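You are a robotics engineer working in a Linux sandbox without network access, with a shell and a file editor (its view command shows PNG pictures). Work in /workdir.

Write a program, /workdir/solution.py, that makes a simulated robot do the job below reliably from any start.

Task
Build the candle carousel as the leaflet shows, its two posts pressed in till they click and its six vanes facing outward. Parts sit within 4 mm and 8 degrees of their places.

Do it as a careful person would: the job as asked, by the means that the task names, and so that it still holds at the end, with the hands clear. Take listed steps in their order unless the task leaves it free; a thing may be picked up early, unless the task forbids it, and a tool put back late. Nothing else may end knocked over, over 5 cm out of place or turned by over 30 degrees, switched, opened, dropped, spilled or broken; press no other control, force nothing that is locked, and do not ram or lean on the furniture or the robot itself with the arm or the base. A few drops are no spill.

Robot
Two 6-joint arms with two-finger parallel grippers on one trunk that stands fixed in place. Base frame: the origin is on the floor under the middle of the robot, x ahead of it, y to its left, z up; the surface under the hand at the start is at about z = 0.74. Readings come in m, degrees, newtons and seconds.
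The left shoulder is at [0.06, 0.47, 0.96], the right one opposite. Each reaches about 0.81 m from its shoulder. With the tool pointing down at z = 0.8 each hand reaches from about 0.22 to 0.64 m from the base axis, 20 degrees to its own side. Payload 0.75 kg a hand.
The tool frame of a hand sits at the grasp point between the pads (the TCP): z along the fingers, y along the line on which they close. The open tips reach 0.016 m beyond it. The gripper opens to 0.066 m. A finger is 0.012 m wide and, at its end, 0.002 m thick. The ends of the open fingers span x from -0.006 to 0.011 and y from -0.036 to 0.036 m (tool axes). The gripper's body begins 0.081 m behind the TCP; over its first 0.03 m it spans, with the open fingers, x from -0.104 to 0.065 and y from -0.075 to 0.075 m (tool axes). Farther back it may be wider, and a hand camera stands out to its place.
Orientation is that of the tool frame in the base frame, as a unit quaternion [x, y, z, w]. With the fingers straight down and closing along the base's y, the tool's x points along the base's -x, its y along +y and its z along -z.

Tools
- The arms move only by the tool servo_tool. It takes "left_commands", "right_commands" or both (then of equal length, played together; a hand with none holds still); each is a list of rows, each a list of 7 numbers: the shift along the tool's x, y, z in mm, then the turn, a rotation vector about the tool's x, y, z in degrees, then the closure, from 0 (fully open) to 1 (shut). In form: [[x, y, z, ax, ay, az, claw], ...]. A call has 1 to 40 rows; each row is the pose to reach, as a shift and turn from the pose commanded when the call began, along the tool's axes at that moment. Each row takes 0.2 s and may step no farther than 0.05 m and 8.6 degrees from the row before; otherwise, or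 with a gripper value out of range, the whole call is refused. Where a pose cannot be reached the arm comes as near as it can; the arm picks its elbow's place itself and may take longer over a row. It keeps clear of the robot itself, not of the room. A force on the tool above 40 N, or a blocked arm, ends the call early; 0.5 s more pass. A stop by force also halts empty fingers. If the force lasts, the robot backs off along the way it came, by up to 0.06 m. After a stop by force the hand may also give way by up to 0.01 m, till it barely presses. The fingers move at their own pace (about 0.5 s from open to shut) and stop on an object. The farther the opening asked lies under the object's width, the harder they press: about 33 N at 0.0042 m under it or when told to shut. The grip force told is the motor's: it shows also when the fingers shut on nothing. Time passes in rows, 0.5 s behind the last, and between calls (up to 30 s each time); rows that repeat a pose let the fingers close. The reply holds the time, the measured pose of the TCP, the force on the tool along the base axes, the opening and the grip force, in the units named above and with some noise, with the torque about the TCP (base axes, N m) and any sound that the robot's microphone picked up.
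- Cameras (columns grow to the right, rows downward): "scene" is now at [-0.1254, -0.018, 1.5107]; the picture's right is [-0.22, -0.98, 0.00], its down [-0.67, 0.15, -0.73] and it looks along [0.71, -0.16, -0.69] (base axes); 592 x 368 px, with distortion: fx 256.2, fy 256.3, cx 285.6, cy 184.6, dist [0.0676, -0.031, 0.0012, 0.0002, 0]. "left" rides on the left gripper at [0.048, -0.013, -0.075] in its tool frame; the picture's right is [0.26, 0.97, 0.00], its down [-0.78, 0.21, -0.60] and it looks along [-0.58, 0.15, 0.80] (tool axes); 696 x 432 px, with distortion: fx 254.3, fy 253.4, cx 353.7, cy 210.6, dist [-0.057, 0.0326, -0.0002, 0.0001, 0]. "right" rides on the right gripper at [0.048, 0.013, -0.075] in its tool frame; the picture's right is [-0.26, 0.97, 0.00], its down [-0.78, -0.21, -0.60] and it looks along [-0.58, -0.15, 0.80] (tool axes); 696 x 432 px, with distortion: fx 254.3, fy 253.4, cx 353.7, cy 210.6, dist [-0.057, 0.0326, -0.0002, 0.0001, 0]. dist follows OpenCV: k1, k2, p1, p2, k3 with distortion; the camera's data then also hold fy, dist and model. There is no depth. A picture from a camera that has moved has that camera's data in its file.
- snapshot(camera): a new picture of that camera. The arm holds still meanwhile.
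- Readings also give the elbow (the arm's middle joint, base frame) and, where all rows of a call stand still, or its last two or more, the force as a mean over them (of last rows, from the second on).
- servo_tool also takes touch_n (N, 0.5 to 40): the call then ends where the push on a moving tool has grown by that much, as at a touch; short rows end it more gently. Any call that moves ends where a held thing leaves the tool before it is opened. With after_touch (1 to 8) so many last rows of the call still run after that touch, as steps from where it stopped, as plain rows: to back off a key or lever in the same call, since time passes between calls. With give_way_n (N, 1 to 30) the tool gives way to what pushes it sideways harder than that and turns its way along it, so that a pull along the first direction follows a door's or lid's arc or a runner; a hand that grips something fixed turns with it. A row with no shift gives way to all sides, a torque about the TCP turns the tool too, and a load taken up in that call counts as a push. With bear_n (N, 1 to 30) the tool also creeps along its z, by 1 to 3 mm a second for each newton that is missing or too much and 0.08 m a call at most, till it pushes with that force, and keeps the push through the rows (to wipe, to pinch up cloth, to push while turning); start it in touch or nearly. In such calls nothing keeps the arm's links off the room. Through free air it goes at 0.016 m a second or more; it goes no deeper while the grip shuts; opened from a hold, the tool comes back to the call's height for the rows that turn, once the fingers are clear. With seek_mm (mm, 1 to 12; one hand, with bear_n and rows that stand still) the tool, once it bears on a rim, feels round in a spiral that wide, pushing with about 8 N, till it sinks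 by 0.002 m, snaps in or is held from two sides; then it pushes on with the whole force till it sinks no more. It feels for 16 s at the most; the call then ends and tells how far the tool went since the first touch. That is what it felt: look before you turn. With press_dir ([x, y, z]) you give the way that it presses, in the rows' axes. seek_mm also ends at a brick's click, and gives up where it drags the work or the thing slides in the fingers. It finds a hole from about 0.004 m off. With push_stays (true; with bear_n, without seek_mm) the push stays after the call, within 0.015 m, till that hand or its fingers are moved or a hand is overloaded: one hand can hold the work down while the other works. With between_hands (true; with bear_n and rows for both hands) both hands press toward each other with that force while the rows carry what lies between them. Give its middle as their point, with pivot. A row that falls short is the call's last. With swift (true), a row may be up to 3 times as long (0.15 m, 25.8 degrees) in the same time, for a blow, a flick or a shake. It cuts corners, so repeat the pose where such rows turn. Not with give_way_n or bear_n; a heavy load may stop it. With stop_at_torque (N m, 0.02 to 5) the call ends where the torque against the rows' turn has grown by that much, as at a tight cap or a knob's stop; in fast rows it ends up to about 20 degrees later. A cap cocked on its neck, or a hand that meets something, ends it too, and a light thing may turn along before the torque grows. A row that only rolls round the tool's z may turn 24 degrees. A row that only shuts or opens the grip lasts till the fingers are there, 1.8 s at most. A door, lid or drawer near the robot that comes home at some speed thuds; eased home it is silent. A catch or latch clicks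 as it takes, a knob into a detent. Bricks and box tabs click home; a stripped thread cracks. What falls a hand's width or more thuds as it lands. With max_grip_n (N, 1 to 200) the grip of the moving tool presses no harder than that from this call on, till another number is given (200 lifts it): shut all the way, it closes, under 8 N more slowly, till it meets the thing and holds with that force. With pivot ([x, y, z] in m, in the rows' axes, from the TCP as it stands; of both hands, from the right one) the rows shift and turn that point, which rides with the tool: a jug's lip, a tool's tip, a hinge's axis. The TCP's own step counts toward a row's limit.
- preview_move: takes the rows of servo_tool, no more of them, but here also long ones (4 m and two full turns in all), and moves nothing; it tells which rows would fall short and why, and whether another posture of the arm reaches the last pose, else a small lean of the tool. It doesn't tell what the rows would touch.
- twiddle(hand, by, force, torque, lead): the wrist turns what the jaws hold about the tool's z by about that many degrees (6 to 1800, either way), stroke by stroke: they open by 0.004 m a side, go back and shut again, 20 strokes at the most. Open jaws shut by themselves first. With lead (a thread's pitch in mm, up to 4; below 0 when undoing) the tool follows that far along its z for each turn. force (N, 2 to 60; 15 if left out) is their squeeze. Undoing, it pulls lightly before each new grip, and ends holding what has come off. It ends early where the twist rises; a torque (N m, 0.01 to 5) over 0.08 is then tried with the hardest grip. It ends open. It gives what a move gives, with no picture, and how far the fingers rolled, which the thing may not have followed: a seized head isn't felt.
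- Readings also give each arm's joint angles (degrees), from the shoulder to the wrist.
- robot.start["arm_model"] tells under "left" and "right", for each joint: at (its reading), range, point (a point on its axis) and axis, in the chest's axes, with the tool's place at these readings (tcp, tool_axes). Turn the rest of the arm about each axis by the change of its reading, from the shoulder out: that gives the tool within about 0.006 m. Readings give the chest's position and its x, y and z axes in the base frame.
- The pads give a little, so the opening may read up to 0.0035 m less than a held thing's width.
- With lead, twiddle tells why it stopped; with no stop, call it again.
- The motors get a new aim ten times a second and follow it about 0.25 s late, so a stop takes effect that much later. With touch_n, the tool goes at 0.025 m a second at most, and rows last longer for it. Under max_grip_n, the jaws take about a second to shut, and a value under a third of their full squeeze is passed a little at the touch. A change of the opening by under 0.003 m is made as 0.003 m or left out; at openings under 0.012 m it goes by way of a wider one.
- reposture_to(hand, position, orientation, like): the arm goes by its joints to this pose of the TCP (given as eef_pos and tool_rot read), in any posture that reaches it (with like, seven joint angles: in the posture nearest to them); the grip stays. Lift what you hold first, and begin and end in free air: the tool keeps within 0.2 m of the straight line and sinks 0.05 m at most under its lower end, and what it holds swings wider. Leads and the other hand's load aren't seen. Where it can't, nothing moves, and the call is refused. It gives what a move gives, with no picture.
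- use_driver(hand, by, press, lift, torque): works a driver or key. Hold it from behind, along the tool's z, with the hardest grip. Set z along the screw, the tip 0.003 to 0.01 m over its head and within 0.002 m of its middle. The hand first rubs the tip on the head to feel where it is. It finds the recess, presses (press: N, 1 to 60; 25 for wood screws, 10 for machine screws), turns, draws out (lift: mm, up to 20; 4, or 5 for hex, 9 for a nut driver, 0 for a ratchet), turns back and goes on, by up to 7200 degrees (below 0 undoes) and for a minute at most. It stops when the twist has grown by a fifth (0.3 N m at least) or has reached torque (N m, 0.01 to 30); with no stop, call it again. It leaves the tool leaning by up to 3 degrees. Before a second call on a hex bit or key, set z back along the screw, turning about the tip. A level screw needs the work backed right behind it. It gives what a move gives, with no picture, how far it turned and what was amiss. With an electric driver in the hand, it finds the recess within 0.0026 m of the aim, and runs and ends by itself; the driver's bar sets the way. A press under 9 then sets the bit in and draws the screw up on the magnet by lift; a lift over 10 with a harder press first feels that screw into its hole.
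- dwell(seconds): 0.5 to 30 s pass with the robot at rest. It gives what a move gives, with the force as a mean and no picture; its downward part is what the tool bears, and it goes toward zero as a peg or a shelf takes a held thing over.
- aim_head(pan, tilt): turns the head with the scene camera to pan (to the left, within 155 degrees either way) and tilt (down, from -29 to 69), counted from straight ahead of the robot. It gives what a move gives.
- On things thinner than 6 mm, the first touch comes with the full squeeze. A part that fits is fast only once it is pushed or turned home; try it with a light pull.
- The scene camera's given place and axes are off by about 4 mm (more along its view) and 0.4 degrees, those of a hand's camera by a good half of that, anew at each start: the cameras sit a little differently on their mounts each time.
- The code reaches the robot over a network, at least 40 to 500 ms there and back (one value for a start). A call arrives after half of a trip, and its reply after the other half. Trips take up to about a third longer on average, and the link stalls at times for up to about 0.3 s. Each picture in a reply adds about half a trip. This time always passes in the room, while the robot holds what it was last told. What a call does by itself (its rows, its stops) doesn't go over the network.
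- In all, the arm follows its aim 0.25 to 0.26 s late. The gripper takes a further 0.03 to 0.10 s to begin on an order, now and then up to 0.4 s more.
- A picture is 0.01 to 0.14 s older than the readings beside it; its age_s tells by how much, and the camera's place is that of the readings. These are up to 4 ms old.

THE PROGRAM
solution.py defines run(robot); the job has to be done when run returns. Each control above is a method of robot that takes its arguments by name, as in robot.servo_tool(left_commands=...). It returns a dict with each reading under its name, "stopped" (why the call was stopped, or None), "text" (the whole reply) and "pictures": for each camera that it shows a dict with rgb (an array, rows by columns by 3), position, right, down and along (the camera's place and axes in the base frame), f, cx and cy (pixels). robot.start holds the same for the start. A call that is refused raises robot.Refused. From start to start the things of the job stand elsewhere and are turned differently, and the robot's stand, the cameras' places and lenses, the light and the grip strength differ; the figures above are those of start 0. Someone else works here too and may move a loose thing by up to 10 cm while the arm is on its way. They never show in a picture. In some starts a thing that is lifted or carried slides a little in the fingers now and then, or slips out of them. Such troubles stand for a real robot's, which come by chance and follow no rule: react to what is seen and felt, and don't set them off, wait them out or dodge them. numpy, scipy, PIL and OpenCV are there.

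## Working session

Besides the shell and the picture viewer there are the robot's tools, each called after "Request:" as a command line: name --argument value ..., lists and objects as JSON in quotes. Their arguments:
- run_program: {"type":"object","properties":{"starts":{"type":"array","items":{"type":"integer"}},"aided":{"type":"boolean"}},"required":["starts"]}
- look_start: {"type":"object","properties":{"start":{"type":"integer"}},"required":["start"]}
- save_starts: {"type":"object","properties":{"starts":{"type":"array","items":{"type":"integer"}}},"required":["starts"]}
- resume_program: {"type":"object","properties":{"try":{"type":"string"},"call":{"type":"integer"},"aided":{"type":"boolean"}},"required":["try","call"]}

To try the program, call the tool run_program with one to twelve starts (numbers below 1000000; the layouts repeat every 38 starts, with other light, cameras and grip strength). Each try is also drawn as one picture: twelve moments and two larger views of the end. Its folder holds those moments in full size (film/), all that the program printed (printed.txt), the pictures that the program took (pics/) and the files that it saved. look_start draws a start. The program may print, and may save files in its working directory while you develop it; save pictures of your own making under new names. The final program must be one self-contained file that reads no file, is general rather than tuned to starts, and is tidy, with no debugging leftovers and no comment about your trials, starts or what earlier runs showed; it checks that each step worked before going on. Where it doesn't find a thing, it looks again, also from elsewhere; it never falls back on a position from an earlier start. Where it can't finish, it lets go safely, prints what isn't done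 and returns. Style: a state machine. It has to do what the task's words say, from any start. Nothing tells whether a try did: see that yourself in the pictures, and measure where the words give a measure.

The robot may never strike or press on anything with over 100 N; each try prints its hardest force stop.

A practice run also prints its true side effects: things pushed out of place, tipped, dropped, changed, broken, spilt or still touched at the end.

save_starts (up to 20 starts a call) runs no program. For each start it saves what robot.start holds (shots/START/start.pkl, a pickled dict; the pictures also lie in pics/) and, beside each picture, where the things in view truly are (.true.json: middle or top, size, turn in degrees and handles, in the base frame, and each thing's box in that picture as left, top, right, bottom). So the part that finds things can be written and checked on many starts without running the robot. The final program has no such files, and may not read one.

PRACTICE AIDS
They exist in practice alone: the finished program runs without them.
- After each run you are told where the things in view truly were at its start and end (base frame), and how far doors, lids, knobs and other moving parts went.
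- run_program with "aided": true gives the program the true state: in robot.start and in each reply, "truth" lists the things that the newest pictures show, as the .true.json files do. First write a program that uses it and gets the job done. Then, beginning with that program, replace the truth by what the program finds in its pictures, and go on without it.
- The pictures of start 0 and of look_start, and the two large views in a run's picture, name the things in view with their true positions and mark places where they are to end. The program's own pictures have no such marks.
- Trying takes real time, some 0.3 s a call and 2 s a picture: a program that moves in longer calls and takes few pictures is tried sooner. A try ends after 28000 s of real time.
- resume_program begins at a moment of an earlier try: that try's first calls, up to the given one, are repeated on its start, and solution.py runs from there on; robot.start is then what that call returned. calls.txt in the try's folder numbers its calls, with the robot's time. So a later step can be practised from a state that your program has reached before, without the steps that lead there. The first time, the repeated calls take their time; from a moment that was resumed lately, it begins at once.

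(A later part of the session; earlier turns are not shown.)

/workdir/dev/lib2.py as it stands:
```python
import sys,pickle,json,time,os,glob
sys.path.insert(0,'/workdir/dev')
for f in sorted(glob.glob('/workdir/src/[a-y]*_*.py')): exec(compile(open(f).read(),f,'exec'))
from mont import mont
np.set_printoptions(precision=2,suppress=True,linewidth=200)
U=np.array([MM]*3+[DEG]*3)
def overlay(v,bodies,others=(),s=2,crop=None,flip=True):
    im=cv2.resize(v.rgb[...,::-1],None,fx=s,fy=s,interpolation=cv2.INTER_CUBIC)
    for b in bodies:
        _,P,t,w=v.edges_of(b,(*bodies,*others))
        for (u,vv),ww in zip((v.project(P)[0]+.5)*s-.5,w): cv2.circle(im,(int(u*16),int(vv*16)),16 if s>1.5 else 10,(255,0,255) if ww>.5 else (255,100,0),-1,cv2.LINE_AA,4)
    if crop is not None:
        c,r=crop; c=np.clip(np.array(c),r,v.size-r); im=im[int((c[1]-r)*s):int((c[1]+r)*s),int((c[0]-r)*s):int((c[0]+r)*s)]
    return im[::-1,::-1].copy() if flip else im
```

```bash
cd /workdir; cat src/i_job.py; cat dev/cfg.py dev/go.py dev/spy.py dev/build.py
```

```text
# ----------------------------------------------------------------------------- the job

# A place in the carousel: the kind of part, what it rides on, its pose there and how deep it goes in.
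Seat = collections.namedtuple("Seat", "number kind parent T depth")
Goal = collections.namedtuple("Goal", "T cost obstacles spin")


def seats():
    """The carousel's places, in the leaflet's order."""
    places = [("tealight", "base", (*at, 12), 0, 5) for at in RECESSES]
    places += [("post", "base", (*at, 5.3), 0, 11.7) for at in POST_HOLES[::-1]]
    places += [("rotor", "base", (0, 0, 3), 90, 14)]
    places += [("tree", "rotor", (*at, DISC_TOP - 6.2), 0, 6.2) for at in TREE_HOLES]
    places += [("bridge", "base", (0, 0, 123), 0, 10.8), ("hub", "base", (0, 0, 143), 90, 19)]
    places += [("vane", "hub", turn(Z, spin * DEG) @ (VANE_RING, 0, HUB_TOP - 15.1), spin, 15.1) for spin in range(0, 360, 60)]
    return [Seat(n, kind, parent, pose(turn(Z, spin * DEG), np.array(at) * MM), depth * MM)
            for n, (kind, parent, at, spin, depth) in enumerate(places)]


SEATS = seats()


class Builder(Hands):
    """The state machine: each state is a method that gives the next one."""

    def __init__(self, robot):
        super().__init__(robot)
        self.last_seen = {}
        self.kind = None  # of the leaflet's step at hand
        self.turnings = collections.Counter()
        self.inspections = 0
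        self.state = "look_round"

    def built(self, kind):
        return [part for part in self.parts if part.kind == kind and part.seat]

    def loose(self, kind):
        return [part for part in self.parts if part.kind == kind and not part.seat]

    def open_seats(self, kind):
        taken = [part.seat.number for part in self.built(kind)]
        return [seat for seat in SEATS if seat.kind == kind and seat.number not in taken]

    def parent_of(self, seat):
        return self.base if seat.parent == "base" else self.built(seat.parent)[0]

    def home(self, seat):
        return self.parent_of(seat).T @ seat.T

    def holder(self):
        return next((arm for arm in self.arms if arm.held), None)

    def askew(self, kind, T):
        """How far the rotor or the hub is turned from the way the leaflet shows it."""
        return wrapped(yaw_of(T) - yaw_of(self.base.T) - 90 * DEG, PERIODS[kind])

    def crooked(self):
        """The rotor or the hub, if it bears all its parts and is worth turning straight."""
        return next((part for kind, riding in (("rotor", "tree"), ("hub", "vane")) for part in self.built(kind)
                     if abs(self.askew(kind, part.T)) > 4.5 * DEG and not self.open_seats(riding)
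                     and self.turnings[kind] < 5), None)

    def sits(self, part, seat):
        """Whether a part lies in a seat, but for a turn that leaves it looking the same."""
        off = gap(inv(self.home(seat)) @ part.T, np.eye(4))
        note("  seated", part.kind, off / U)
        above = 7 * MM if part.kind == "post" and not part.clicked else 2.8 * MM
        tilt = angle(part.T[:3, 2], self.home(seat)[:3, 2])
        turned = norm(off[3:]) if part.kind == "vane" else 0
        return norm(off[:2]) < 4.5 * MM and off[2] < above and tilt < 7 * DEG and turned < 20 * DEG

    def goals(self, part, may_turn):
        """The poses in which a part could be built in next, some of them only after a turn of what it rides on."""
        vacant, like = self.open_seats(part.kind), SYMMETRY[part.kind]
        parent, found = self.parent_of(vacant[0]), []
        for seat in vacant:
            for spin in np.arange(-150, 181, 30) * DEG if may_turn and parent.kind in PERIODS else [0.0]:
                if spin and abs(spin) > PERIODS[parent.kind] / 2 + 31 * DEG and len(vacant) > 1:
                    continue
                T, obstacles = self.home(seat) @ like, self.things(part)
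                cost = 1.5 * (np.abs(self.askew(part.kind, T)) > 10 * DEG) if part.kind in PERIODS else np.zeros(len(T))
                if spin:
                    turned, members = about(parent.T[:3, 3], turn(parent.T[:3, 2], spin)), [parent, *self.riders(parent)]
                    obstacles = self.things(part, *members) + [Body(body.shape, turned @ body.T) for body in members]
                    T, cost = turned @ T, cost + 2 + abs(spin) + 0.5 * (abs(self.askew(parent.kind, turned @ parent.T)) > 0.2)
                found.append((seat, Goal(T, cost, obstacles, spin)))
        return found

    def endings(self, arm, grasps, goals, short=0.0):
        """The cost of each grasp (rows) for each pose of each goal (columns)."""
        return np.hstack([reaching(arm, shifted(goal.T, short * Z), grasps, Z * (seat.depth + 0.02), goal.obstacles) + goal.cost
                          for seat, goal in goals])

    def prospects(self, kind, goals):
        """For each arm and grasp, the least cost of getting the part built in, and the goal where it then goes."""
        grasps, pairs = GRASPS[kind], pairings(kind)[0].min(2)
        firm = Grasp(*(values[grasps.firm] for values in grasps))
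        cost, where = np.full((2, len(grasps.T)), np.inf), np.zeros((2, len(grasps.T)), int)
        for a, arm in enumerate(self.arms):
            endings = self.whim(self.endings(arm, firm, goals))
            cost[a, grasps.firm], where[a, grasps.firm] = endings.min(1), endings.argmin(1) // len(SYMMETRY[kind])
        cost += grasps.cost
        for _ in range(3):
            passed = HANDOVER + grasps.cost[:, None] + pairs + cost[::-1, None]
            better = passed.min(2) < cost
            where = np.where(better, np.take_along_axis(where[::-1], passed.argmin(2), 1), where)
            cost = np.minimum(cost, passed.min(2))
        return cost, where

    # ------------------------------------------------------------------------- the states

    def look_round(self):
        for arm in self.arms:
            arm.follow([arm.rest])
        for pan, tilt in ((0, 52), (-10, 46), (10, 56)):
            self.robot.aim_head(pan=pan, tilt=tilt)
            if self.find_kit():
                return "take_stock"
        raise Trouble("the mat with the base is not in sight")

    def take_stock(self):
        """Looks over the whole bench for the parts that are not known."""
        views, spots = [], grid((0.24, 0.04), (0.42, 0.04), (0, 1))
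        spots = spots[LEAFLET.distance(spots + Z * 0.015, 0.01) > 0]
        for arm in self.arms:
            self.park(arm.other)
            arm.grip(FULL_OPENING)
            self.tour(arm, spots[spots[:, 1] * SHOULDERS[arm.side][1] > -0.01] + Z * 0.015, (0.22, 0.27), 9, views)
        for kind in sorted(COUNTS, key=lambda kind: kind not in ("post", "tree", "bridge")):
            self.search(kind, views, spots, COUNTS[kind] - sum(part.kind == kind for part in self.parts))
        note([(p.kind, np.rint(p.T[:3, 3] / MM).tolist()) for p in self.parts])
        self.unknown, self.kit.shape = [], BENCH
        return "choose"

    def seek(self):
        """Looks for a missing part round where it was last seen, and else all over the bench."""
        near = self.last_seen.pop(self.kind, None)
        if near is None:
            self.setbacks += 1
            return "take_stock"
        views, spots = [], near * [1, 1, 0] + grid((0.12, 0.04), (0.12, 0.04), (0, 1))
        for arm in sorted(self.arms, key=lambda arm: norm(arm.stand[:3, 3] - near)):
            self.park(arm.other)
            arm.grip(FULL_OPENING)
            self.tour(arm, spots + Z * 0.015, (0.18, 0.24), 4, views)
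            if self.search(self.kind, views, spots, 1):
                break
        return "choose"

    def choose(self):
        """Finds the first of the leaflet's steps that is not done."""
        self.carry()
        if self.crooked() and not self.holder():
            return "align"
        for self.kind in COUNTS:
            if self.kind == "post" and not self.holder() and not all(post.clicked for post in self.built("post")):
                return "click"
            if self.open_seats(self.kind):
                return "deliver" if self.holder() else "fetch" if self.loose(self.kind) else "seek"
        return "inspect"

    def fetch(self):
        """Picks up the part that is easiest to build in, or first turns what it is to ride on."""
        grasps, spins, options = GRASPS[self.kind], SYMMETRY[self.kind], []
        goals = self.goals(self.loose(self.kind)[0], may_turn=True)
        later, where = self.prospects(self.kind, goals)
        for part, (a, arm) in itertools.product(self.loose(self.kind), enumerate(self.arms)):
            cost = reaching(arm, part.T @ spins, grasps, RISE, self.things(part))
            cost = self.whim(cost + np.minimum(later[a], 40 + grasps.cost)[:, None])
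            i, k = np.unravel_index(np.argmin(cost), cost.shape)
            options.append((cost[i, k], arm, part, spins[k] @ grasps.T[i], grasps.width[i], goals[where[a, i]]))
        cost, arm, part, G, width, (seat, goal) = min(options, key=lambda option: option[0])
        note("fetch", self.kind, arm.side, np.array([o[0] for o in options]), part.T[:3, 3] / MM, apply(G, TIP) / MM, G[:3, 2], (part.T @ G)[:3, 2])
        if not np.isfinite(cost):
            raise Trouble(f"no hand reaches a {self.kind}")
        if goal.spin and cost < 40:
            self.revolve(self.parent_of(seat), goal.spin)
            return "fetch"
        self.pick(arm, part, G, width)
        return "deliver"

    def deliver(self):
        """Builds the held part in, or else passes it to the other hand, or else puts it down."""
        arm = self.holder()
        part, grasps = arm.held, GRASPS[arm.held.kind]
        goals, held = self.goals(part, may_turn=False), one_grasp(inv(part.grasp), part.width)
        direct = self.whim(self.endings(arm, held, goals, 2 * MM)[0]) + (np.inf if part.width < 0.005 else 0)
        others = pairings(part.kind)[1][None] @ grasps.T[:, None]
        passed = np.full(others.shape[:2], np.inf)
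        if direct.min() > HANDOVER and part.kind != "tealight":
            later = self.prospects(part.kind, goals)[0][self.arms.index(arm.other)]
            passed = self.whim(HANDOVER + later[:, None] + meeting(held.T[0], part.width, others, grasps.width[:, None]))
        note("deliver", direct.min(), passed.min())
        if min(direct.min(), passed.min()) > 25:
            self.lay_down(arm)
            return "choose"
        if passed.min() < direct.min():
            i, k = np.unravel_index(np.argmin(passed), passed.shape)
            self.hand_over(arm, others[i, k], grasps.width[i])
            return "deliver"
        n, k = divmod(np.argmin(direct), len(SYMMETRY[part.kind]))
        self.target = goals[n][0], SYMMETRY[part.kind][k]
        return "build_in"

    def build_in(self):
        """Brings the held part over its place, threads it in, lets go and sees that it sits."""
        arm, (seat, spin) = self.holder(), self.target
        part, parent = arm.held, self.parent_of(seat)
        watched = [parent] if parent.kind in PERIODS else self.built("rotor")

        def home():
            return self.home(seat) @ spin

        def mouth():
            return home() @ pose(p=Z * seat.depth)

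        def pin():
            return pose(home()[:3, :3], apply(watched[0].T, Z * watched[0].shape.high[2]))

        def pegs():
            a, b = (apply(post.T, Z * post.shape.high[2]) for post in self.built("post"))
            return pose(turn(Z, wrapped(np.arctan2(*(a - b)[1::-1]) - yaw_of(home()) - 90 * DEG, np.pi)) @ home()[:3, :3], (a + b) / 2)

        first = pin if part.kind in ("bridge", "hub") else mouth
        self.park(arm.other)
        self.travel(arm, arm.solve(first() @ pose(p=Z * 0.025) @ inv(part.grasp)))
        arm.line(first() @ pose(p=Z * 0.012) @ inv(part.grasp))
        arm.relax()
        self.carry()
        eyes = [arm]
        if part.kind != "tealight":
            marks = apply(first(), np.vstack([TURNS[::4, :3, 0] * 0.005 + Z * height for height in (0.001, 0.009)]))
            eyes = self.watch(arm, marks, hand_bodies(home() @ inv(part.grasp), arm.opening + PLAY))
        self.measure(arm, eyes, watched)
        note("  above", eyes[-1].side, *self.slid)
        self.enter(arm, eyes, watched, first)
        if part.kind == "bridge":
            watched = self.built("post")
            arm.line(pegs() @ pose(p=Z * 0.008) @ inv(part.grasp), speed=0.1)
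            arm.relax()
            self.measure(arm, eyes, watched)
            self.enter(arm, eyes, watched, pegs)
        clicks = arm.clicks
        self.push_home(arm, eyes, watched, home, (3 if part.kind == "post" else 1.3) * MM)
        part.clicked = arm.clicks > clicks
        self.let_go(arm, part.width, part)
        self.confirm(part, [self.shoot(eye) for eye in eyes], watched)
        if not self.sits(part, seat):
            raise Trouble(f"a {part.kind} does not sit in its place")
        part.seat, part.parent, part.local = seat, parent, inv(parent.T) @ part.T
        self.setbacks = 0
        return "choose"

    def click(self):
        post = next(post for post in self.built("post") if not post.clicked)
        self.press(post)
        if not post.clicked:
            raise Trouble("a post did not click")
        self.setbacks = 0
        return "choose"

    def align(self):
        """Turns the rotor or the hub the way the leaflet shows it."""
        part = self.crooked()
        self.turnings[part.kind] += 1
        self.revolve(part, -self.askew(part.kind, part.T))
        return "choose"

    def inspect(self):
        """Looks at the finished carousel from all round; what has come out of its place is built in again."""
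        views, spinning = [], self.built("rotor") + self.built("hub")
        for arm in self.arms:
            self.park(arm.other)
            arm.grip(FULL_OPENING)
            for kind in ("tree", "vane"):
                marks = np.array([apply(part.T, Z * 0.025) for part in self.built(kind)])
                q = self.vantage(arm, marks, views[-1].T[:3, 3] if views else marks.mean(0) + Z)
                if q is not None:
                    self.travel(arm, q)
                    views.append(self.shoot(arm))
        self.survey(views, spinning)
        self.inspections += 1
        for part in [part for kind in ("tealight", "tree", "vane") for part in self.built(kind)]:
            self.confirm(part, views)
            if not self.sits(part, part.seat):
                part.seat = part.parent = None
        self.carry()
        done = not self.crooked() and not self.undone()
        return "wind_up" if done or self.inspections > 2 else "choose"

    def undone(self):
        missing = [f"{kind} ({len(self.open_seats(kind))} missing)" for kind in COUNTS if self.open_seats(kind)]
        return missing + ["post (no click)" for post in self.built("post") if not post.clicked]

    def wind_up(self):
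        """Puts down what is held, takes the hands away and tells what is not done."""
        for arm in sorted(self.arms, key=lambda arm: arm.held is not None):
            for step in (self.lay_down, self.shed, self.park):
                if step == self.park or arm.held:
                    with contextlib.suppress(Trouble):
                        step(arm)
        print("Not done: " + ", ".join(self.undone()) if self.undone() else "The carousel is built.")
        return None

    def mend(self):
        """Gets the hands clear after a trouble, and sees whether a held part is still there."""
        for arm in self.arms:
            arm.relax()
        for arm in sorted(self.arms, key=lambda arm: arm.held is not None):
            if not arm.held and arm.claw == 1 and arm.other.held and norm((arm.tool() - arm.other.tool())[:3, 3]) < 0.12:
                arm.grip(arm.opening + PLAY)
            if np.abs(arm.q - arm.rest).max() > 10 * DEG:
                self.retreat(arm)
            if arm.held:
                self.check_hold(arm)
            elif arm.claw == 1 and arm.opening > 1.5 * MM:
                self.shed(arm)
        return "choose"

    def run(self):
        while self.state:
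            try:
                self.state = getattr(self, self.state)()
            except (Trouble, self.robot.Refused) as trouble:
                print(f"{self.state}: {trouble}")
                self.setbacks += 1
                self.state = None if self.state == "wind_up" else "mend" if self.setbacks < 9 else "wind_up"
            checkpoint(self)
FROM = None
STOP = lambda shop: shop.setbacks > 5
def PREP(shop): pass
def note(*a):
    with open('notes.txt', 'a') as f: print(*[f'{x:.3f}' if isinstance(x, float) else x for x in a], file=f)
_print = print
def print(*a, **k):
    if not k: note('!!', *a)
    _print(*a, **k)
def checkpoint(shop):
    dump(shop); note(f'== {shop.state} n={shop.robot.n} t={shop.robot.t} cpu={time.process_time():.0f}')
    if STOP(shop): shop.state = None
def run(robot):
    try:
        robot = Spy(robot); shop = restore(robot, *FROM) if FROM else Builder(robot)
        if FROM: PREP(shop)
        shop.run()
    except Exception: traceback.print_exc(file=__import__('sys').stdout)
    finish(robot); note('peak MB', __import__('resource').getrusage(0).ru_maxrss // 1024)
import pickle, time, os, traceback, copy
np.set_printoptions(precision=2, suppress=True, linewidth=200)
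U = np.array([MM] * 3 + [DEG] * 3)
class Spy:
    """dev: logs every call"""
    def __init__(s, robot):
        s.r, s.start, s.n, s.log, s.Refused, s.t, s.truth = robot, robot.start, 0, [], robot.Refused, 0, robot.start.get('truth')
    def __getattr__(s, name):
        if name.startswith('__'): raise AttributeError(name)
        def call(**kw):
            out = getattr(s.r, name)(**kw); s.n += 1; s.t = out.get('time_s', s.t)
            if out.get('truth'): s.truth = out['truth']
            s.log.append((s.n, name, kw, {k: v for k, v in out.items() if k not in ('pictures',)}))
            extra = [l for l in out['text'].split('\n') if l and l.split(':')[0].replace('left_', '').replace('right_', '') not in
                     ('time_s', 'eef_pos', 'tool_rot', 'contact_force', 'wrist_torque', 'grip_width', 'grasp_force', 'joint angles', 'elbow', 'mean force', 'chest position', 'chest axes', 'head pan, tilt') and 'allow a turn' not in l and not l.startswith('stops so far')]
            if extra and name != 'snapshot': note(f'   [{s.n}] {name}:', ' | '.join(extra)[:400])
            return out
        return call
def overlay(v, bodies, others=(), s=2, crop=None, flip=True):
    im = cv2.resize(v.rgb[..., ::-1], None, fx=s, fy=s, interpolation=cv2.INTER_CUBIC)
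    for b in bodies:
        _, P, t, w = v.edges_of(b, (*bodies, *others))
        for (u, vv), ww in zip((v.project(P)[0] + .5) * s - .5, w): cv2.circle(im, (int(u * 16), int(vv * 16)), 16 if s > 1.5 else 10, (255, 0, 255) if ww > .5 else (255, 100, 0), -1, cv2.LINE_AA, 4)
    if crop is not None:
        c, r = crop; c = np.clip(np.array(c), r, v.size - r); im = im[int((c[1] - r) * s):int((c[1] + r) * s), int((c[0] - r) * s):int((c[0] + r) * s)]
    return im[::-1, ::-1].copy() if flip else im
SHOTS = {}
_shoot = Workshop.shoot
def shoot(self, arm):
    v = _shoot(self, arm); v.n = self.robot.n
    SHOTS[v.n] = dict(side=arm.side, T=v.T.copy(), q=arm.q.copy(), tool=arm.tool(), opening=arm.opening, parts=[(p.kind, p.T.copy()) for p in self.parts],
                      screens=[([*FINGERS, PALM, UPPER_ARM, FOREARM, DECK].index(b.shape), b.T.copy(), b.halo) for b in v.screens])
    return v
Workshop.shoot = shoot
def named():
    out = {id(v): k for k, v in globals().items() if isinstance(v, (Shape, type)) and not k.startswith('_')}
    out.update({id(v): f'SHAPES[{k!r}]' for k, v in SHAPES.items()}); out.update({id(v): f'FINGERS[{k}]' for k, v in enumerate(FINGERS)})
    return out
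def dump(shop):
    names = named()
    class Pk(pickle.Pickler):
        def persistent_id(s, o):
            if o is shop.robot: return 'ROBOT'
            if isinstance(o, View): return 'None'
            if isinstance(o, dict) and 'pictures' in o: return repr({k: v for k, v in o.items() if k not in ('pictures', 'truth')}).replace('array', 'np.array')
            return names.get(id(o))
    with open(f'state_{shop.robot.n:04d}.pkl', 'wb') as f: Pk(f).dump(shop)
def restore(robot, run, n):
    class Up(pickle.Unpickler):
        def persistent_load(s, name): return robot if name == 'ROBOT' else eval(name, globals())
    robot.n = n
    robot.start = dict(robot.start, pictures=pickle.load(open(f'/workdir/shots/{int(run.split("start")[1]) % 38}/start.pkl', 'rb'))['pictures'])
    return Up(open(f'/workdir/runs/{run}/state_{n:04d}.pkl', 'rb')).load()
def finish(robot):
    pickle.dump(dict(calls=robot.log, shots=SHOTS), open('log.pkl', 'wb'))
import sys,glob
s=''.join(open(f).read().rstrip('\n')+'\n\n\n' for f in sorted(glob.glob('/workdir/src/[a-z]*_*.py'))).rstrip('\n')+'\n'
for a in sys.argv[1:]: s+='\n\n'+open(f'/workdir/dev/{a}.py').read()
open('/workdir/solution.py','w').write(s); compile(s,'s','exec'); print(len(s.splitlines()),'lines')
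```

```bash
cd /workdir; for d in runs/027_*; do echo $d; grep '^==' $d/notes.txt | sed -n '2,3p;$p'; tail -1 $d/notes.txt; ls $d/pics | wc -l; done; cat dev/nv.py dev/rs.py dev/p1.py dev/ov.py dev/lp.py; free -m
```

```text
runs/027_start0
== choose n=43 t=96.9 cpu=123
== fetch n=43 t=96.9 cpu=123
== mend n=1105 t=1627.2 cpu=322
peak MB 323
754
runs/027_start10
== choose n=43 t=90.1 cpu=119
== fetch n=43 t=90.1 cpu=119
== mend n=901 t=1354.4 cpu=272
peak MB 326
522
runs/027_start19
== choose n=43 t=95.8 cpu=119
== fetch n=43 t=95.8 cpu=119
== mend n=484 t=856.1 cpu=247
peak MB 322
290
runs/027_start2
== choose n=43 t=96.4 cpu=100
== fetch n=43 t=96.4 cpu=100
== mend n=587 t=961.5 cpu=151
peak MB 328
304
runs/027_start31
== choose n=43 t=91.2 cpu=121
== fetch n=43 t=91.2 cpu=121
== mend n=769 t=1288.7 cpu=247
peak MB 323
444
runs/027_start9
== choose n=43 t=103.0 cpu=100
== fetch n=43 t=103.0 cpu=100
== mend n=172 t=346.0 cpu=109
peak MB 322
100
"""nv.py RUN A B [-v]: the notes between the checkpoints of calls A and B, shortened"""
import sys,re
run,a,b=sys.argv[1],int(sys.argv[2]),int(sys.argv[3]); v='-v' in sys.argv; n=0; out=[]
for l in open(f'/workdir/runs/{run}/notes.txt'):
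    l=l.rstrip(); m=re.match(r'== (\w+) n=(\d+)',l)
    if m:
        n=int(m[2])
        if a<=n<=b and m[1] not in('choose','deliver','build_in'): out.append(f'\n#{n} {m[1]}:')
        continue
    if not a<=n<b or l.startswith("[('"): continue
    k=l.split()[0] if l.split() else ''
    if not v and k in('at','sees','deliver','meet'): continue
    l=re.sub(r'-?\d+\.\d*(e-?\d+)?',lambda m:('%.2f' if k in('holds','sees') and 0<abs(float(m[0]))<1 else '%.1f')%float(m[0]) if not 0<float(m[0])<.05 or k not in('closed','holds') else '%.0fmm'%(1000*float(m[0])),l)
    l=re.sub(r' +',' ',l).replace('[ ','[').replace(' ]',']').replace('.0 ',' ').replace('.0]',']').replace('-0 ','0 ').replace('-0]','0]')
    g=re.findall(r'\[[^\]]*\]',l)
    if not v:
        if k=='peck': l=' p'+g[0]+('' if '-3.5 [' in l[:16] else '^')
        elif k=='coax': l=' coax'+g[0]
        elif k=='push': l=' push'+g[0]+g[1]
        elif k=='above': l=' above '+l.split()[1]+' '+''.join(g[1:])
        elif k=='closed': l=' closed '+l.split()[1]
        elif k=='rests': l=' rests'+g[1]+' m'+l.split(']')[1].split('[')[0]+' base'+g[-1]
        elif k=='bear': l=' b'+l.split()[1]+g[0]+g[1].split()[-1]
    out.append(l if k in('peck','coax','push','bear','closed','holds','at') and not v else '\n'+l if k in('!!','press') or v else ' |'+l)
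print(''.join(out))
"""offline access to a saved state: s=state(run,n)"""
import sys; __name__='p'; exec(open('dev/p1.py').read())
def state(run,n):
    class Up(pickle.Unpickler):
        def persistent_load(s,name): return Fake() if name=='ROBOT' else eval(name,globals())
    return Up(open(f'/workdir/runs/{run}/state_{n:04d}.pkl','rb')).load()
exec(open('dev/lib2.py').read())
def note(*a): pass
class Fake:
    start=pickle.load(open('shots/3/start.pkl','rb'))
def staged(by,upto,bx=.48,spin=0):
    """a builder with all seats before `upto` filled and the racked parts at home"""
    s=Builder(Fake()); s.deck.T=inv(pose(p=(bx,by,MAT_HEIGHT))); s.unknown=[]; s.kit.shape=BENCH
    for a in s.arms: a.stand=s.deck.T@a.shoulder; a.q=a.rest
    for seat in SEATS[:upto]:
        p=Part(seat.kind,s.home(seat)@pose(turn(Z,spin*(seat.kind in PERIODS)))); p.seat,p.parent,p.clicked=seat,s.parent_of(seat),True; p.local=inv(p.parent.T)@p.T; s.parts.append(p)
    for kind in ('post','tree','bridge','rotor'):
        for *at,_ in RACKED[kind][:COUNTS[kind]-len(s.built(kind))]: s.parts.append(Part(kind,pose(p=np.array(at)*MM)))
    if not s.built('hub'): s.parts.append(Part('hub',pose(p=(.015,.175,0))))
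    return s
def desc(G): return '%s/%s'%(np.rint(apply(G,TIP)/MM).astype(int),G[:3,2].round(1))
def chain(s,kind,part,verbose=True):
    grasps,spins=GRASPS[kind],SYMMETRY[kind]; goals=s.goals(part,True); later,where=s.prospects(kind,goals); best=(np.inf,)
    for a,arm in enumerate(s.arms):
        c=reaching(arm,part.T@spins,grasps,RISE,s.things(part)); t=c+later[a][:,None]; i,k=np.unravel_index(np.argmin(t),t.shape)
        if t[i,k]<best[0]: best=(t[i,k],a,i,c[i,k])
    if len(best)==1: return 'none'
    tot,a,i,c=best; out='%.1f pick %s %.1f %s'%(tot,'LR'[a],c,desc(grasps.T[i])); pairs=pairings(kind)[0].min(2); spin=goals[where[a,i]][1].spin
    for _ in range(3):
        p=HANDOVER+grasps.cost[i]+pairs[i]+later[1-a]
        if p.min()<=later[a,i]+1e-9: j=np.argmin(p); out+=' >%.1f %s'%(pairs[i,j],desc(grasps.T[j])); a,i=1-a,j
    return out+' end %.1f spin %d'%(later[a,i],spin/DEG)
if __name__=='__main__':
  for kind,upto in eval(sys.argv[1]):
    for by in (-.158,-.108,-.058,-.008,.042):
        s=staged(by,upto); t=time.time(); print(kind,upto,by,chain(s,kind,s.loose(kind)[-1]),'%.0fs'%(time.time()-t))
"""ov.py RUN KIND N1 N2..: crops round the nearest part of a kind, raw and with the program's estimate (after that picture)"""
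exec(open('dev/rs.py').read())
def shots(run):
    L=pickle.load(open(f'runs/{run}/log.pkl','rb')); ns=[n for n,name,kw,o in L['calls'] if name=='snapshot']
    files=sorted(glob.glob(f'runs/{run}/pics/*.png'),key=lambda f:int(os.path.basename(f).split('_')[0]))[-len(ns):]
    return L['shots'],dict(zip(ns,files))
def view_of(run,n,cache={}):
    if run not in cache: cache[run]=shots(run)
    S,F=cache[run]; s=S[n]; meta=json.load(open(F[n][:-4]+'.json')) if os.path.exists(F[n][:-4]+'.json') else {}
    first=json.load(open(sorted(glob.glob(f"runs/{run}/pics/*_{s['side']}.json"))[0])); pic={**first,**meta,'rgb':cv2.imread(F[n])[...,::-1]}
    v=View(pic,s['T']); v.screens=[Body([*FINGERS,PALM,UPPER_ARM,FOREARM,DECK][k],T,halo=h) for k,T,h in s['screens']]; v.n=n
    later=[m for m in sorted(S) if m>n+1]; v.before=s['parts']; v.after=S[later[0]]['parts'] if later else s['parts']; v.info=s
    return v
def crop(v,part,others=(),size=230,marks=True):
    c,d=v.project(apply(part.T,part.shape.middle)); r=int(np.clip(1.15*part.shape.radius*v.f[0]/d,20,200))
    return cv2.resize(overlay(v,[part] if marks else [],others,s=size/2/r,crop=(c,r)),(size,size))
if sys.argv[0].endswith('ov.py'):
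    run,kind=sys.argv[1:3]; ims=[]
    for n in map(int,sys.argv[3:]):
        v=view_of(run,n); p=Part(kind,min((T for k,T in v.before if k==kind),key=lambda T:norm(T[:3,3]-v.T[:3,3])))
        ims+=[crop(v,p,marks=False),crop(v,p)]; cv2.putText(ims[-1],str(n),(3,14),0,.5,(255,0,255))
    mont(ims,'pics/m.png',6)
"""lp.py RUN N1 N2 ... [-c cols] [-s scale]: the program's pictures at those call numbers, turned upright"""
import sys,glob,os,pickle,cv2,numpy as np
sys.path.insert(0,'/workdir/dev'); from mont import mont
a=sys.argv[1:]; opt=lambda k,d:(lambda i:(float(a[i+1]),a.__delitem__(slice(i,i+2)))[0])(a.index(k)) if k in a else d
cols=int(opt('-c',2)); sc=opt('-s',.9); run=a[0]
ns=[n for n,name,kw,o in pickle.load(open(f'runs/{run}/log.pkl','rb'))['calls'] if name=='snapshot']
files=[f for f in sorted(glob.glob(f'runs/{run}/pics/*.png'),key=lambda f:int(os.path.basename(f).split('_')[0]))][-len(ns):]
if len(a)==1: print([(n,os.path.basename(f).split('_')[1][0]) for n,f in zip(ns,files)]); sys.exit()
ims=[]
for n in map(int,a[1:]):
    k=int(np.argmin(np.abs(np.array(ns)-n))); im=cv2.resize(cv2.imread(files[k])[::-1,::-1],None,fx=sc,fy=sc,interpolation=cv2.INTER_AREA); cv2.putText(im,f'{ns[k]} {os.path.basename(files[k])}',(3,14),0,.5,(255,0,255)); ims.append(im)
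mont(ims,'pics/m.png',cols)
               total        used        free      shared  buff/cache   available
Mem:            3984         287        3778          13          85        3697
Swap:              0           0           0
```

```bash
cd /workdir; grep -n 'fetch bridge' runs/027_start0/notes.txt | head; awk '/fetch bridge/{f=1} f' runs/027_start0/notes.txt | grep -v '^  at\|^== [cd]' | cut -c1-190 | sed 's/  */ /g' | head -70; grep -n -i 'post' runs/027_start0/*.txt | grep -v notes.txt | cut -c1-250 | head
```

```text
272:fetch bridge right [ inf 0.62] [ 110.36 -224.87   12.01] [0.   0.52 2.47] [ 0.    0.26 -0.97] [ 0.02  0.26 -0.97]
311:fetch bridge right [2.74 0.97] [  3.77  -1.35 129.94] [0.   0.52 2.47] [ 0.    0.26 -0.97] [-0.02  0.33 -0.94]
347:fetch bridge right [2.79 1.33] [  3.64  -0.43 129.51] [ 0.   26.    2.67] [ 0.    0.5  -0.87] [-0.    0.57 -0.82]
fetch bridge right [ inf 0.62] [ 110.36 -224.87 12.01] [0. 0.52 2.47] [ 0. 0.26 -0.97] [ 0.02 0.26 -0.97]
 sees bridge [-0.2 -0.09 -0.15 0.12 0.37 0.1 ] 0.85 99
 sees bridge [-0.14 -0.03 0.31 0.02 0.37 -0. ] 0.85 99
 closed 0.023 [-0.52 0.39 -1.07 -0.31 -0.21 0.15]
 holds 0.86 0.023 [-0. 0.55 1.73] [ 0. 0.25 -0.97]
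deliver 0.336 inf
== build_in n=545 t=926.8 cpu=217
 above left [ 0.3 0.1 -0.4 0.6 0. -0.1] 0.830 [-0.1 -2.3 -0.3] [ 0.17 2.86 -95.4 ]
 peck 0 3.500 [-0.18 -0.33 3.91] [ 0.3 0.1 -0.4 0.6 0. -0.1] 0.830 [-0.1 -2.3 -0.3] [ 0.17 2.86 -95.4 ]
 peck 1 -3.500 [0.98 2.1 3.87] [-0. 0. 0. -0.7 0. 0.1] 0.810 [-0.2 -2.2 -0.3] [ 0.4 2.69 -95.4 ]
 peck 2 -3.500 [1.07 4.03 1.14] [ 0. 0. -0.1 -0.1 -0. 0. ] 0.840 [-0.3 -2.4 -0.2] [ -0.29 1.32 -90.41]
 peck 3 -3.500 [-1.26 0.42 -0.45] [ 0.1 0. -0.1 -0. 0. -0. ] 0.830 [-0.1 -2.4 -0.3] [ -0.23 0.06 -90.81]
 peck 4 -3.500 [6.43 0.74 2.28] [-0.1 0. 0.1 0. -0.1 0. ] 0.820 [-0.3 -2.3 -0.1] [ -1.26 0.69 -88.35]
 peck 5 -3.500 [0.67 1.67 0.53] [ 0. -0. -0. 0. -0. -0.] 0.840 [-0.1 -2.3 -0.2] [ -1.15 2.06 -87.26]
 peck 6 -3.500 [-3.28 5.2 1.15] [ 0. 0. -0. -0. -0. -0.] 0.840 [-0.1 -2.3 -0.3] [ -0.23 -0.17 -90.64]
 peck 7 -3.500 [-1.14 1.48 -3.93] [-0.4 -0. 0.6 -1.2 -0.1 0.3] 0.840 [-0.2 -2.3 -0.3] [ -0.06 -0.06 -90.53]
 peck 0 3.500 [1.57 2.39 7.77] [-0.2 0. -0.3 0.2 0.3 -0. ] 0.800 [-0.1 -2.2 -0.3] [ -0.11 0.34 -30.54] [ -1.72 1.03 -75.29]
 peck 1 3.500 [ 0.44 -1.01 4.26] [-0.2 0. -0.3 0.2 0.3 -0. ] 0.800 [-0.1 -2.2 -0.3] [ -0.11 0.34 -30.54] [ -1.72 1.03 -75.29]
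 peck 2 -3.500 [ 0.96 0.62 -0.12] [ 0.2 0. -0.1 0.4 0.1 -0.1] 0.800 [-0.4 -2. -0.2] [ -0.11 0.34 -30.42] [ -2.12 1.66 -75.17]
 peck 3 -3.500 [ 0.07 -0.6 -0.26] [ 0.1 0. -0.1 -0.1 0.4 0. ] 0.780 [-0.3 -2.1 -0.3] [ -0.11 0.34 -30.48] [ -2.06 1.72 -75.23]
 peck 4 -3.500 [-0.89 -1.1 -0.18] [ 0.2 -0. -0.1 0.1 0. -0.1] 0.790 [-0.1 -2.1 -0.3] [ -0.11 0.34 -30.54] [ -1.89 1.66 -75.23]
 peck 5 -3.500 [-0.9 0.3 0.35] [ 0.1 -0. 0. 0.3 0.1 -0.1] 0.790 [-0. -1.9 -0.3] [ -0.11 0.34 -30.48] [ -1.83 1.55 -75.23]
 peck 6 -3.500 [0.27 0.81 0.21] [ 0. 0. -0.2 -0.3 0.1 0.1] 0.790 [-0.1 -1.8 -0.2] [ -0.11 0.34 -30.42] [ -1.66 1.43 -75.11]
 peck 7 -3.500 [ 1.15 -0.84 2.5 ] [-0. -0. 0.1 0.1 -0.1 -0. ] 0.810 [-0. -1.9 -0.3] [ -0.11 0.34 -30.48] [ -1.49 1.43 -75.17]
 peck 8 -3.500 [4. 2.26 3.92] [ 0.2 -0. -0.1 -0.4 0.3 0.2] 0.820 [ 0.1 -1.9 -0.2] [ 0.74 0.46 -30.48] [ -1.43 1.43 -75.17]
 peck 9 -3.500 [ 3.16 -1.16 -5.19] [-0.6 -0. -0.1 0.2 -4.8 -0.2] 0.770 [-0.1 -1.6 -0.3] [ 0.86 0.17 -30.48] [ -1.43 1.49 -75.23]
 push [2.74 0.16 6.53] [ 4.83 -1.41 -2.56] [ 0.1 -0. -0.1 0.2 0.4 -0.1] 0.770 [ 0.1 -1.3 -0.3] [ 1.03 -0.06 -30.48] [ -1.2 1.32 -75.17]
 push [2.99 0.17 6.62] [ 4.8 -1.93 -2.68] [ 0. 0. 0. -0. 0.4 -0. ] 0.800 [ 0.4 -1.2 -0.2] [ 1.32 0.29 -30.48] [ -1.09 1.32 -75.17]
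 push [3.27 0.01 6.78] [ 4.78 -2.46 -2.85] [ 0.2 0. -0.2 -0. 0.5 -0. ] 0.770 [ 0.6 -1. -0.2] [ 1.72 0.46 -30.42] [ -1.09 1.32 -75.17]
 push [ 3.05 -0. 6.96] [ 4.73 -3.27 -3. ] [-0.1 0. -0.1 0. 0.2 -0. ] 0.760 [ 0.5 -0.8 -0.1] [ 1.95 0.63 -30.37] [ -1.09 1.26 -75.11]
 rests [ 0.02 -0.43 -0.24 -0.2 5.56 0.49] 0.67 156 [ 3.77 -1.35 129.94] [ 2. -4.48 57.09] base [ 0.72 -0.97 0.03 0.01 0. -0.2 ]
 seated bridge [ 3.05 -0.35 6.9 4.42 2.12 -2.74]
!! build_in: a bridge does not sit in its place
== mend n=652 t=1053.2 cpu=237
== fetch n=656 t=1060.2 cpu=237
fetch bridge right [2.74 0.97] [ 3.77 -1.35 129.94] [0. 0.52 2.47] [ 0. 0.26 -0.97] [-0.02 0.33 -0.94]
 sees bridge [ 0.07 0.4 -0.61 0.31 0.69 -0. ] 0.79 96
 sees bridge [-0.05 0.33 -0.16 0.14 0.41 0.13] 0.80 94
 closed 0.023 [ 1.01 -0.2 1.83 0.07 -0.55 -0.08]
 holds 0.74 0.023 [-0.05 0.43 4.19] [-0. 0.26 -0.97]
deliver 0.663 inf
== build_in n=667 t=1075.4 cpu=237
 above left [ 0.1 -0. -0.6 0.6 0.3 -0.2] 0.830 [ 0.7 -1.1 -0.1] [ -0.23 -0.17 -91.67]
 peck 0 3.500 [ 0.4 -0.52 1.18] [ 0. 0.1 0.1 -0.8 -0. 0.2] 0.850 [ 0.7 -1.1 -0. ] [ -0.11 -0.23 -91.73]
 peck 1 3.500 [ 0.01 -0.21 -0.42] [-0. 0.1 0.1 -1.2 -0.1 0.3] 0.850 [ 0.6 -1.1 -0.1] [ -0. -0.34 -91.5 ]
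 peck 2 -3.500 [-0.6 0.54 -3.35] [-0.3 0. 0.3 -0.9 -0. 0.2] 0.770 [ 0.5 -1. -0. ] [ -0.06 -0.23 -91.62]
 peck 0 3.500 [-1.61 0.58 2.2 ] [ 0.2 -0.1 -0.3 0.6 0.2 -0. ] 0.760 [ 0.5 -1. -0. ] [ 2.86 0.57 -30.31] [ -0.57 0.8 -74.94]
 peck 1 3.500 [-1.63 -0.08 2.59] [ 0.2 -0.1 -0.3 0.6 0.2 -0. ] 0.760 [ 0.5 -1. -0. ] [ 2.86 0.57 -30.31] [ -0.57 0.8 -74.94]
 peck 2 -3.500 [2.2 0.74 0.4 ] [-0.1 -0. 0.1 0.4 -0.1 -0.1] 0.740 [ 0.7 -1. -0.1] [ 2.06 0.46 -30.31] [ -0.4 0.74 -75.06]
 peck 3 -3.500 [ 1.8 -0.24 0.33] [-0.1 0. -0. 0.1 -0.3 -0.2] 0.740 [ 0.4 -0.9 -0.1] [ 2.01 0.63 -30.31] [ -0.34 0.69 -75.06]
 peck 4 -3.500 [0.81 0.64 1.93] [ 0.2 0.1 -0.2 0.2 -0.9 -0.2] 0.780 [ 0.5 -0.8 -0.2] [ 2.41 0.63 -30.42] [ -0.23 0.52 -75.06]
 peck 5 -3.500 [-2.44 -0.98 0.96] [ 0.4 0. -0.4 0.1 -0.3 -0.1] 0.770 [ 0.5 -0.9 -0.1] [ 2.41 0.63 -30.31] [ -0. 0.17 -75. ]
 peck 6 -3.500 [-0.51 0.07 -0.6 ] [-0.4 -0.1 0.3 0.2 -1.7 -0.2] 0.770 [ 0.6 -0.6 -0.2] [ 2.92 0.63 -30.42] [ -0.11 0.17 -75.11]
 peck 7 -3.500 [-1.49 2.77 1.41] [-0. 0.1 -0.2 -0.2 0.1 0. ] 0.750 [ 0.7 -0.5 -0.1] [ 3.27 0.69 -30.37] [ 0.17 -0.23 -75.06]
 peck 8 -3.500 [1.8 2.04 0.82] [ 0.2 -0. -0.2 -0. -0. 0. ] 0.770 [ 0.8 -0.5 -0.1] [ 2.41 0.52 -30.37] [ 0.4 -0.46 -75.06]
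 peck 9 -3.500 [2.69 1.63 3.58] [-0.2 0. 0. -0.1 -0.1 0. ] 0.760 [ 0.9 -0.2 -0.1] [ 2.58 0.63 -30.37] [ 0.52 -0.63 -75.06]
 peck 10 -3.500 [-1.02 -1.42 1.75] [-0. 0. 0. -0. -0.5 -0. ] 0.760 [ 1. -0.2 -0.1] [ 2.69 0.69 -30.37] [ 0.63 -0.86 -75.06]
 peck 11 -3.500 [-1.04 0.7 -4.83] [-0.6 -0. -0.2 0.1 -5. 0. ] 0.770 [ 1. -0.2 -0.1] [ 2.69 0.69 -30.37] [ 0.69 -0.92 -75.06]
 push [ 2.73 -0.16 6.44] [ 4.69 -0.62 -2.02] [ 0.1 0. -0.1 0. 0.3 0.1] 0.780 [ 1.1 -0.1 -0.1] [ 2.81 0.74 -30.37] [ 0.8 -0.97 -75.06]
 push [ 2.79 -0.6 6.48] [ 4.71 -1.31 -1.95] [ 0.1 -0. -0.2 0.1 0.1 -0. ] 0.770 [ 1.2 -0.2 -0.2] [ 2.86 0.8 -30.42] [ 0.86 -1.26 -75.11]
 push [ 2.87 -0.33 6.55] [ 4.76 -1.67 -2.1 ] [-0.1 -0.1 0.2 -0.2 0.1 0.1] 0.750 [ 1.1 0. -0.1] [ 2.86 0.8 -30.37] [ 0.97 -1.32 -75.06]
 push [ 2.52 -0.74 6.61] [ 4.74 -2.17 -2.05] [ 0.1 -0.1 0. 0.2 0.2 -0. ] 0.760 [ 1.2 -0.1 -0.2] [ 2.69 0.74 -30.42] [ 1.09 -1.72 -75.11]
 rests [-0.13 0.4 -0.79 -0.17 3.75 0.4 ] 0.76 164 [ 3.64 -0.43 129.51] [ 1.47 -4.71 57.08] base [ 1.3 -0.06 0.09 -0.01 0. -0.2 ]
 seated bridge [ 2.33 -0.39 6.41 4.69 1.56 -1.88]
!! build_in: a bridge does not sit in its place
== mend n=760 t=1184.2 cpu=254
== fetch n=765 t=1192.2 cpu=254
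fetch bridge right [2.79 1.33] [ 3.64 -0.43 129.51] [ 0. 26. 2.67] [ 0. 0.5 -0.87] [-0. 0.57 -0.82]
 sees bridge [-0.07 0.13 -0.29 0.02 0.34 -0.05] 0.78 86
 sees bridge [ 0.02 -0.23 0.09 0.16 -0.14 -0.03] 0.77 85
```

```bash
cd /workdir; python dev/nv.py 027_start31 0 400 | cut -c1-1500 | head -60
```

```text
#4 take_stock:
#43 fetch: |fetch tealight left [0.3 1.1 0.3 0.5 0.3 inf 0.4 inf] [-137.6 75.2 -0.5] [0 0 9] [0 0 -1] [0 0 -1] closed 37mm holds 0.71 37mm [-0.15 0 8.3] [0 0 -1] | above left [-0.2 0.4 0] p[-0.1 -0.6 4.5]^ p[0.3 0.9 -2.2] coax[1.1 -0.6 -5.3] | rests[-57.3 40.7 11.9] m 0.8 35  base[0.1 0.1 0.2 0 0 -0.3] | seated tealight [0.5 -0.4 -0.3 -0.5 0.5 0.1]
#69 fetch: |fetch tealight left [0.8 1.1 1.1 inf 0.8 inf] [171.9 360.3 -3.3] [0.1 -0.1 9] [0.1 -0.1 -1] [0.1 -0.3 -1] closed 37mm holds 0.60 37mm [0.57 -0.48 10.8] [0.15 -0.09 -0.98] | above left [0.1 0.2 0] p[-1.5 0.8 0.7]^ p[-0.4 0.7 1.2]^ p[-0.8 0.1 -1.8] coax[-0.7 -0.5 -4.8] | rests[-58.6 -41 11.8] m 0.8 35  base[0.1 0.3 0.1 0 0 -0.3] | seated tealight [-0.3 -0.8 -0.3 -1.6 0.5 -29.6]
#99 fetch: |fetch tealight right [1.3 1.1 1.3 inf] [-139.2 156.5 -0.2] [-0.2 0.4 9.1] [-0.2 0.4 -0.9] [0.2 0.5 -0.9] closed 37mm holds 0.78 37mm [-0.85 1 9] [-0.25 0.43 -0.87] | above right [-0.3 -0.1 -0.5] p[-1.4 -0.5 3.4]^ p[0.6 -0.9 3.3]^ p[0.6 -0.2 -1.4] coax[0.9 -0.2 -4.3] | rests[58.7 39.4 12.3] m 0.8 37  base[-0.6 -0.7 0 0 0 -0.6] | seated tealight [0.6 0 0.3 0 0 -75.1]
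#129 fetch: |fetch tealight left [2 inf] [-148.3 250.5 -0.2] [-0.3 0.3 9.1] [-0.3 0.3 -0.9] [-0.3 0.4 -0.9] closed 37mm holds 0.87 37mm [-0.34 0.47 9.3] [-0.36 0.37 -0.86] | above left [-0.5 -0.5 -1] p[-1.6 2.6 -0.5]^ p[0.2 0 2.9]^ p[1.2 0.7 0.3] p[2.3 -4.8 1.6] p[1.4 -2.4 1.2] p[1.9 -4 3.7] p[2.5 -2.7 2.8] p[1.1 0.6 0.2] p[1.6 -0.1 0] p[1.7 -2.8 3.8] p[-0.7 -2.1 2.5] p[-1.3 -2.1 2.8] p[0.9 0.6 -0.3] p[-0.5 -3 1.1] p[1.5 0.4 0.2] p[2 -1.6 2.4]
!! build_in: a tealight does not find its way in
#201 mend: holds 0.82 37mm [-0.32 0.77 9.7] [-0.40 0.42 -0.82] | above left [0 -0.8 -0.8] p[0.7 0.1 2.9]^ p[1.9 -3.4 1.6] p[1.2 -2 0.1] p[-0.9 -1 -0.3] p[-0.7 -1 0.4] p[-1 -2.9 1.1] p[1.6 -2.3 2.4] p[0.8 0.1 2.6] p[0.5 0.9 0.7] p[-0.2 0.9 1.4] p[3 -2.3 3.6] p[1.3 -2.2 1.3] p[-0.8 0.4 2] p[2.8 -2.5 2.4] p[1.2 -1.7 1.6] p[0.5 -2 2.3]
!! build_in: a tealight does not find its way in
#264 mend: holds 0.82 37mm [-0.30 0.75 9.1] [-0.40 0.42 -0.82] | above left [-0.9 -1 -1.2] p[-0.3 0.7 3.8]^ p[1.1 -1.7 0.2] p[1.2 0.2 -0.7] p[0 -0.5 -0.7] p[0.3 0.9 -1.1] coax[0.9 1.4 -1.2] coax[1.3 -2.3 -0.3] p[0.2 -0.3 -0.4] p[0.7 -1.9 0.1] p[0.3 -1 1.4] p[1.6 -3.7 1] p[-0.1 0.1 -0.6] p[-0.4 0.7 -0.5] p[0.1 -0.6 -0.5] p[-0.2 -1 0.2] p[-0.1 -0.6 -0.1] p[-0.3 -0.1 -0.6] p[-0.1 -0.5 -0.3]
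!! build_in: a tealight does not find its way in
#332 mend: holds 0.81 37mm [-0.31 1.1 8.3] [-0.39 0.41 -0.82] | above left [0.4 -1.4 -1.4] p[2.1 1.3 4.1]^ p[-0.1 0.8 2.5]^ p[0.7 -0.5 -0.3] p[0.7 0.3 -1] coax[0.6 0.4 -1.1] coax[1.2 -0.2 -0.6] p[0.6 0 -0.1] p[1.2 -0.1 0.5] p[2.7 -2.5 2.2] p[1 0.1 0.2] p[1.5 -0.4 1.1] p[0.5 -0.2 -0.3] p[0.1 -0.3 -0.1] p[0.2 0.9 -0.9] coax[-0.2 1 -1.1] coax[-0.1 0.9 -1.6] p[0.1 0.3 -1] coax[0.2 0.1 -1.2] coax[0 -1 -0.9] p[0.2 -0.7 -1] coax[0.4 0.1 -0.8] coax[0.4 -0.7 -0.8] p[-0.2 -0.2 -1.2] coax[0 -0.3 -1.3] coax[0.2 -0.4 -1.4] p[-0.1 1.6 -1.8] coax[-0.4 0.7 -1.7] coax[-0.6 0.7 -1.8]
!! build_in: a tealight does not find its way in
```

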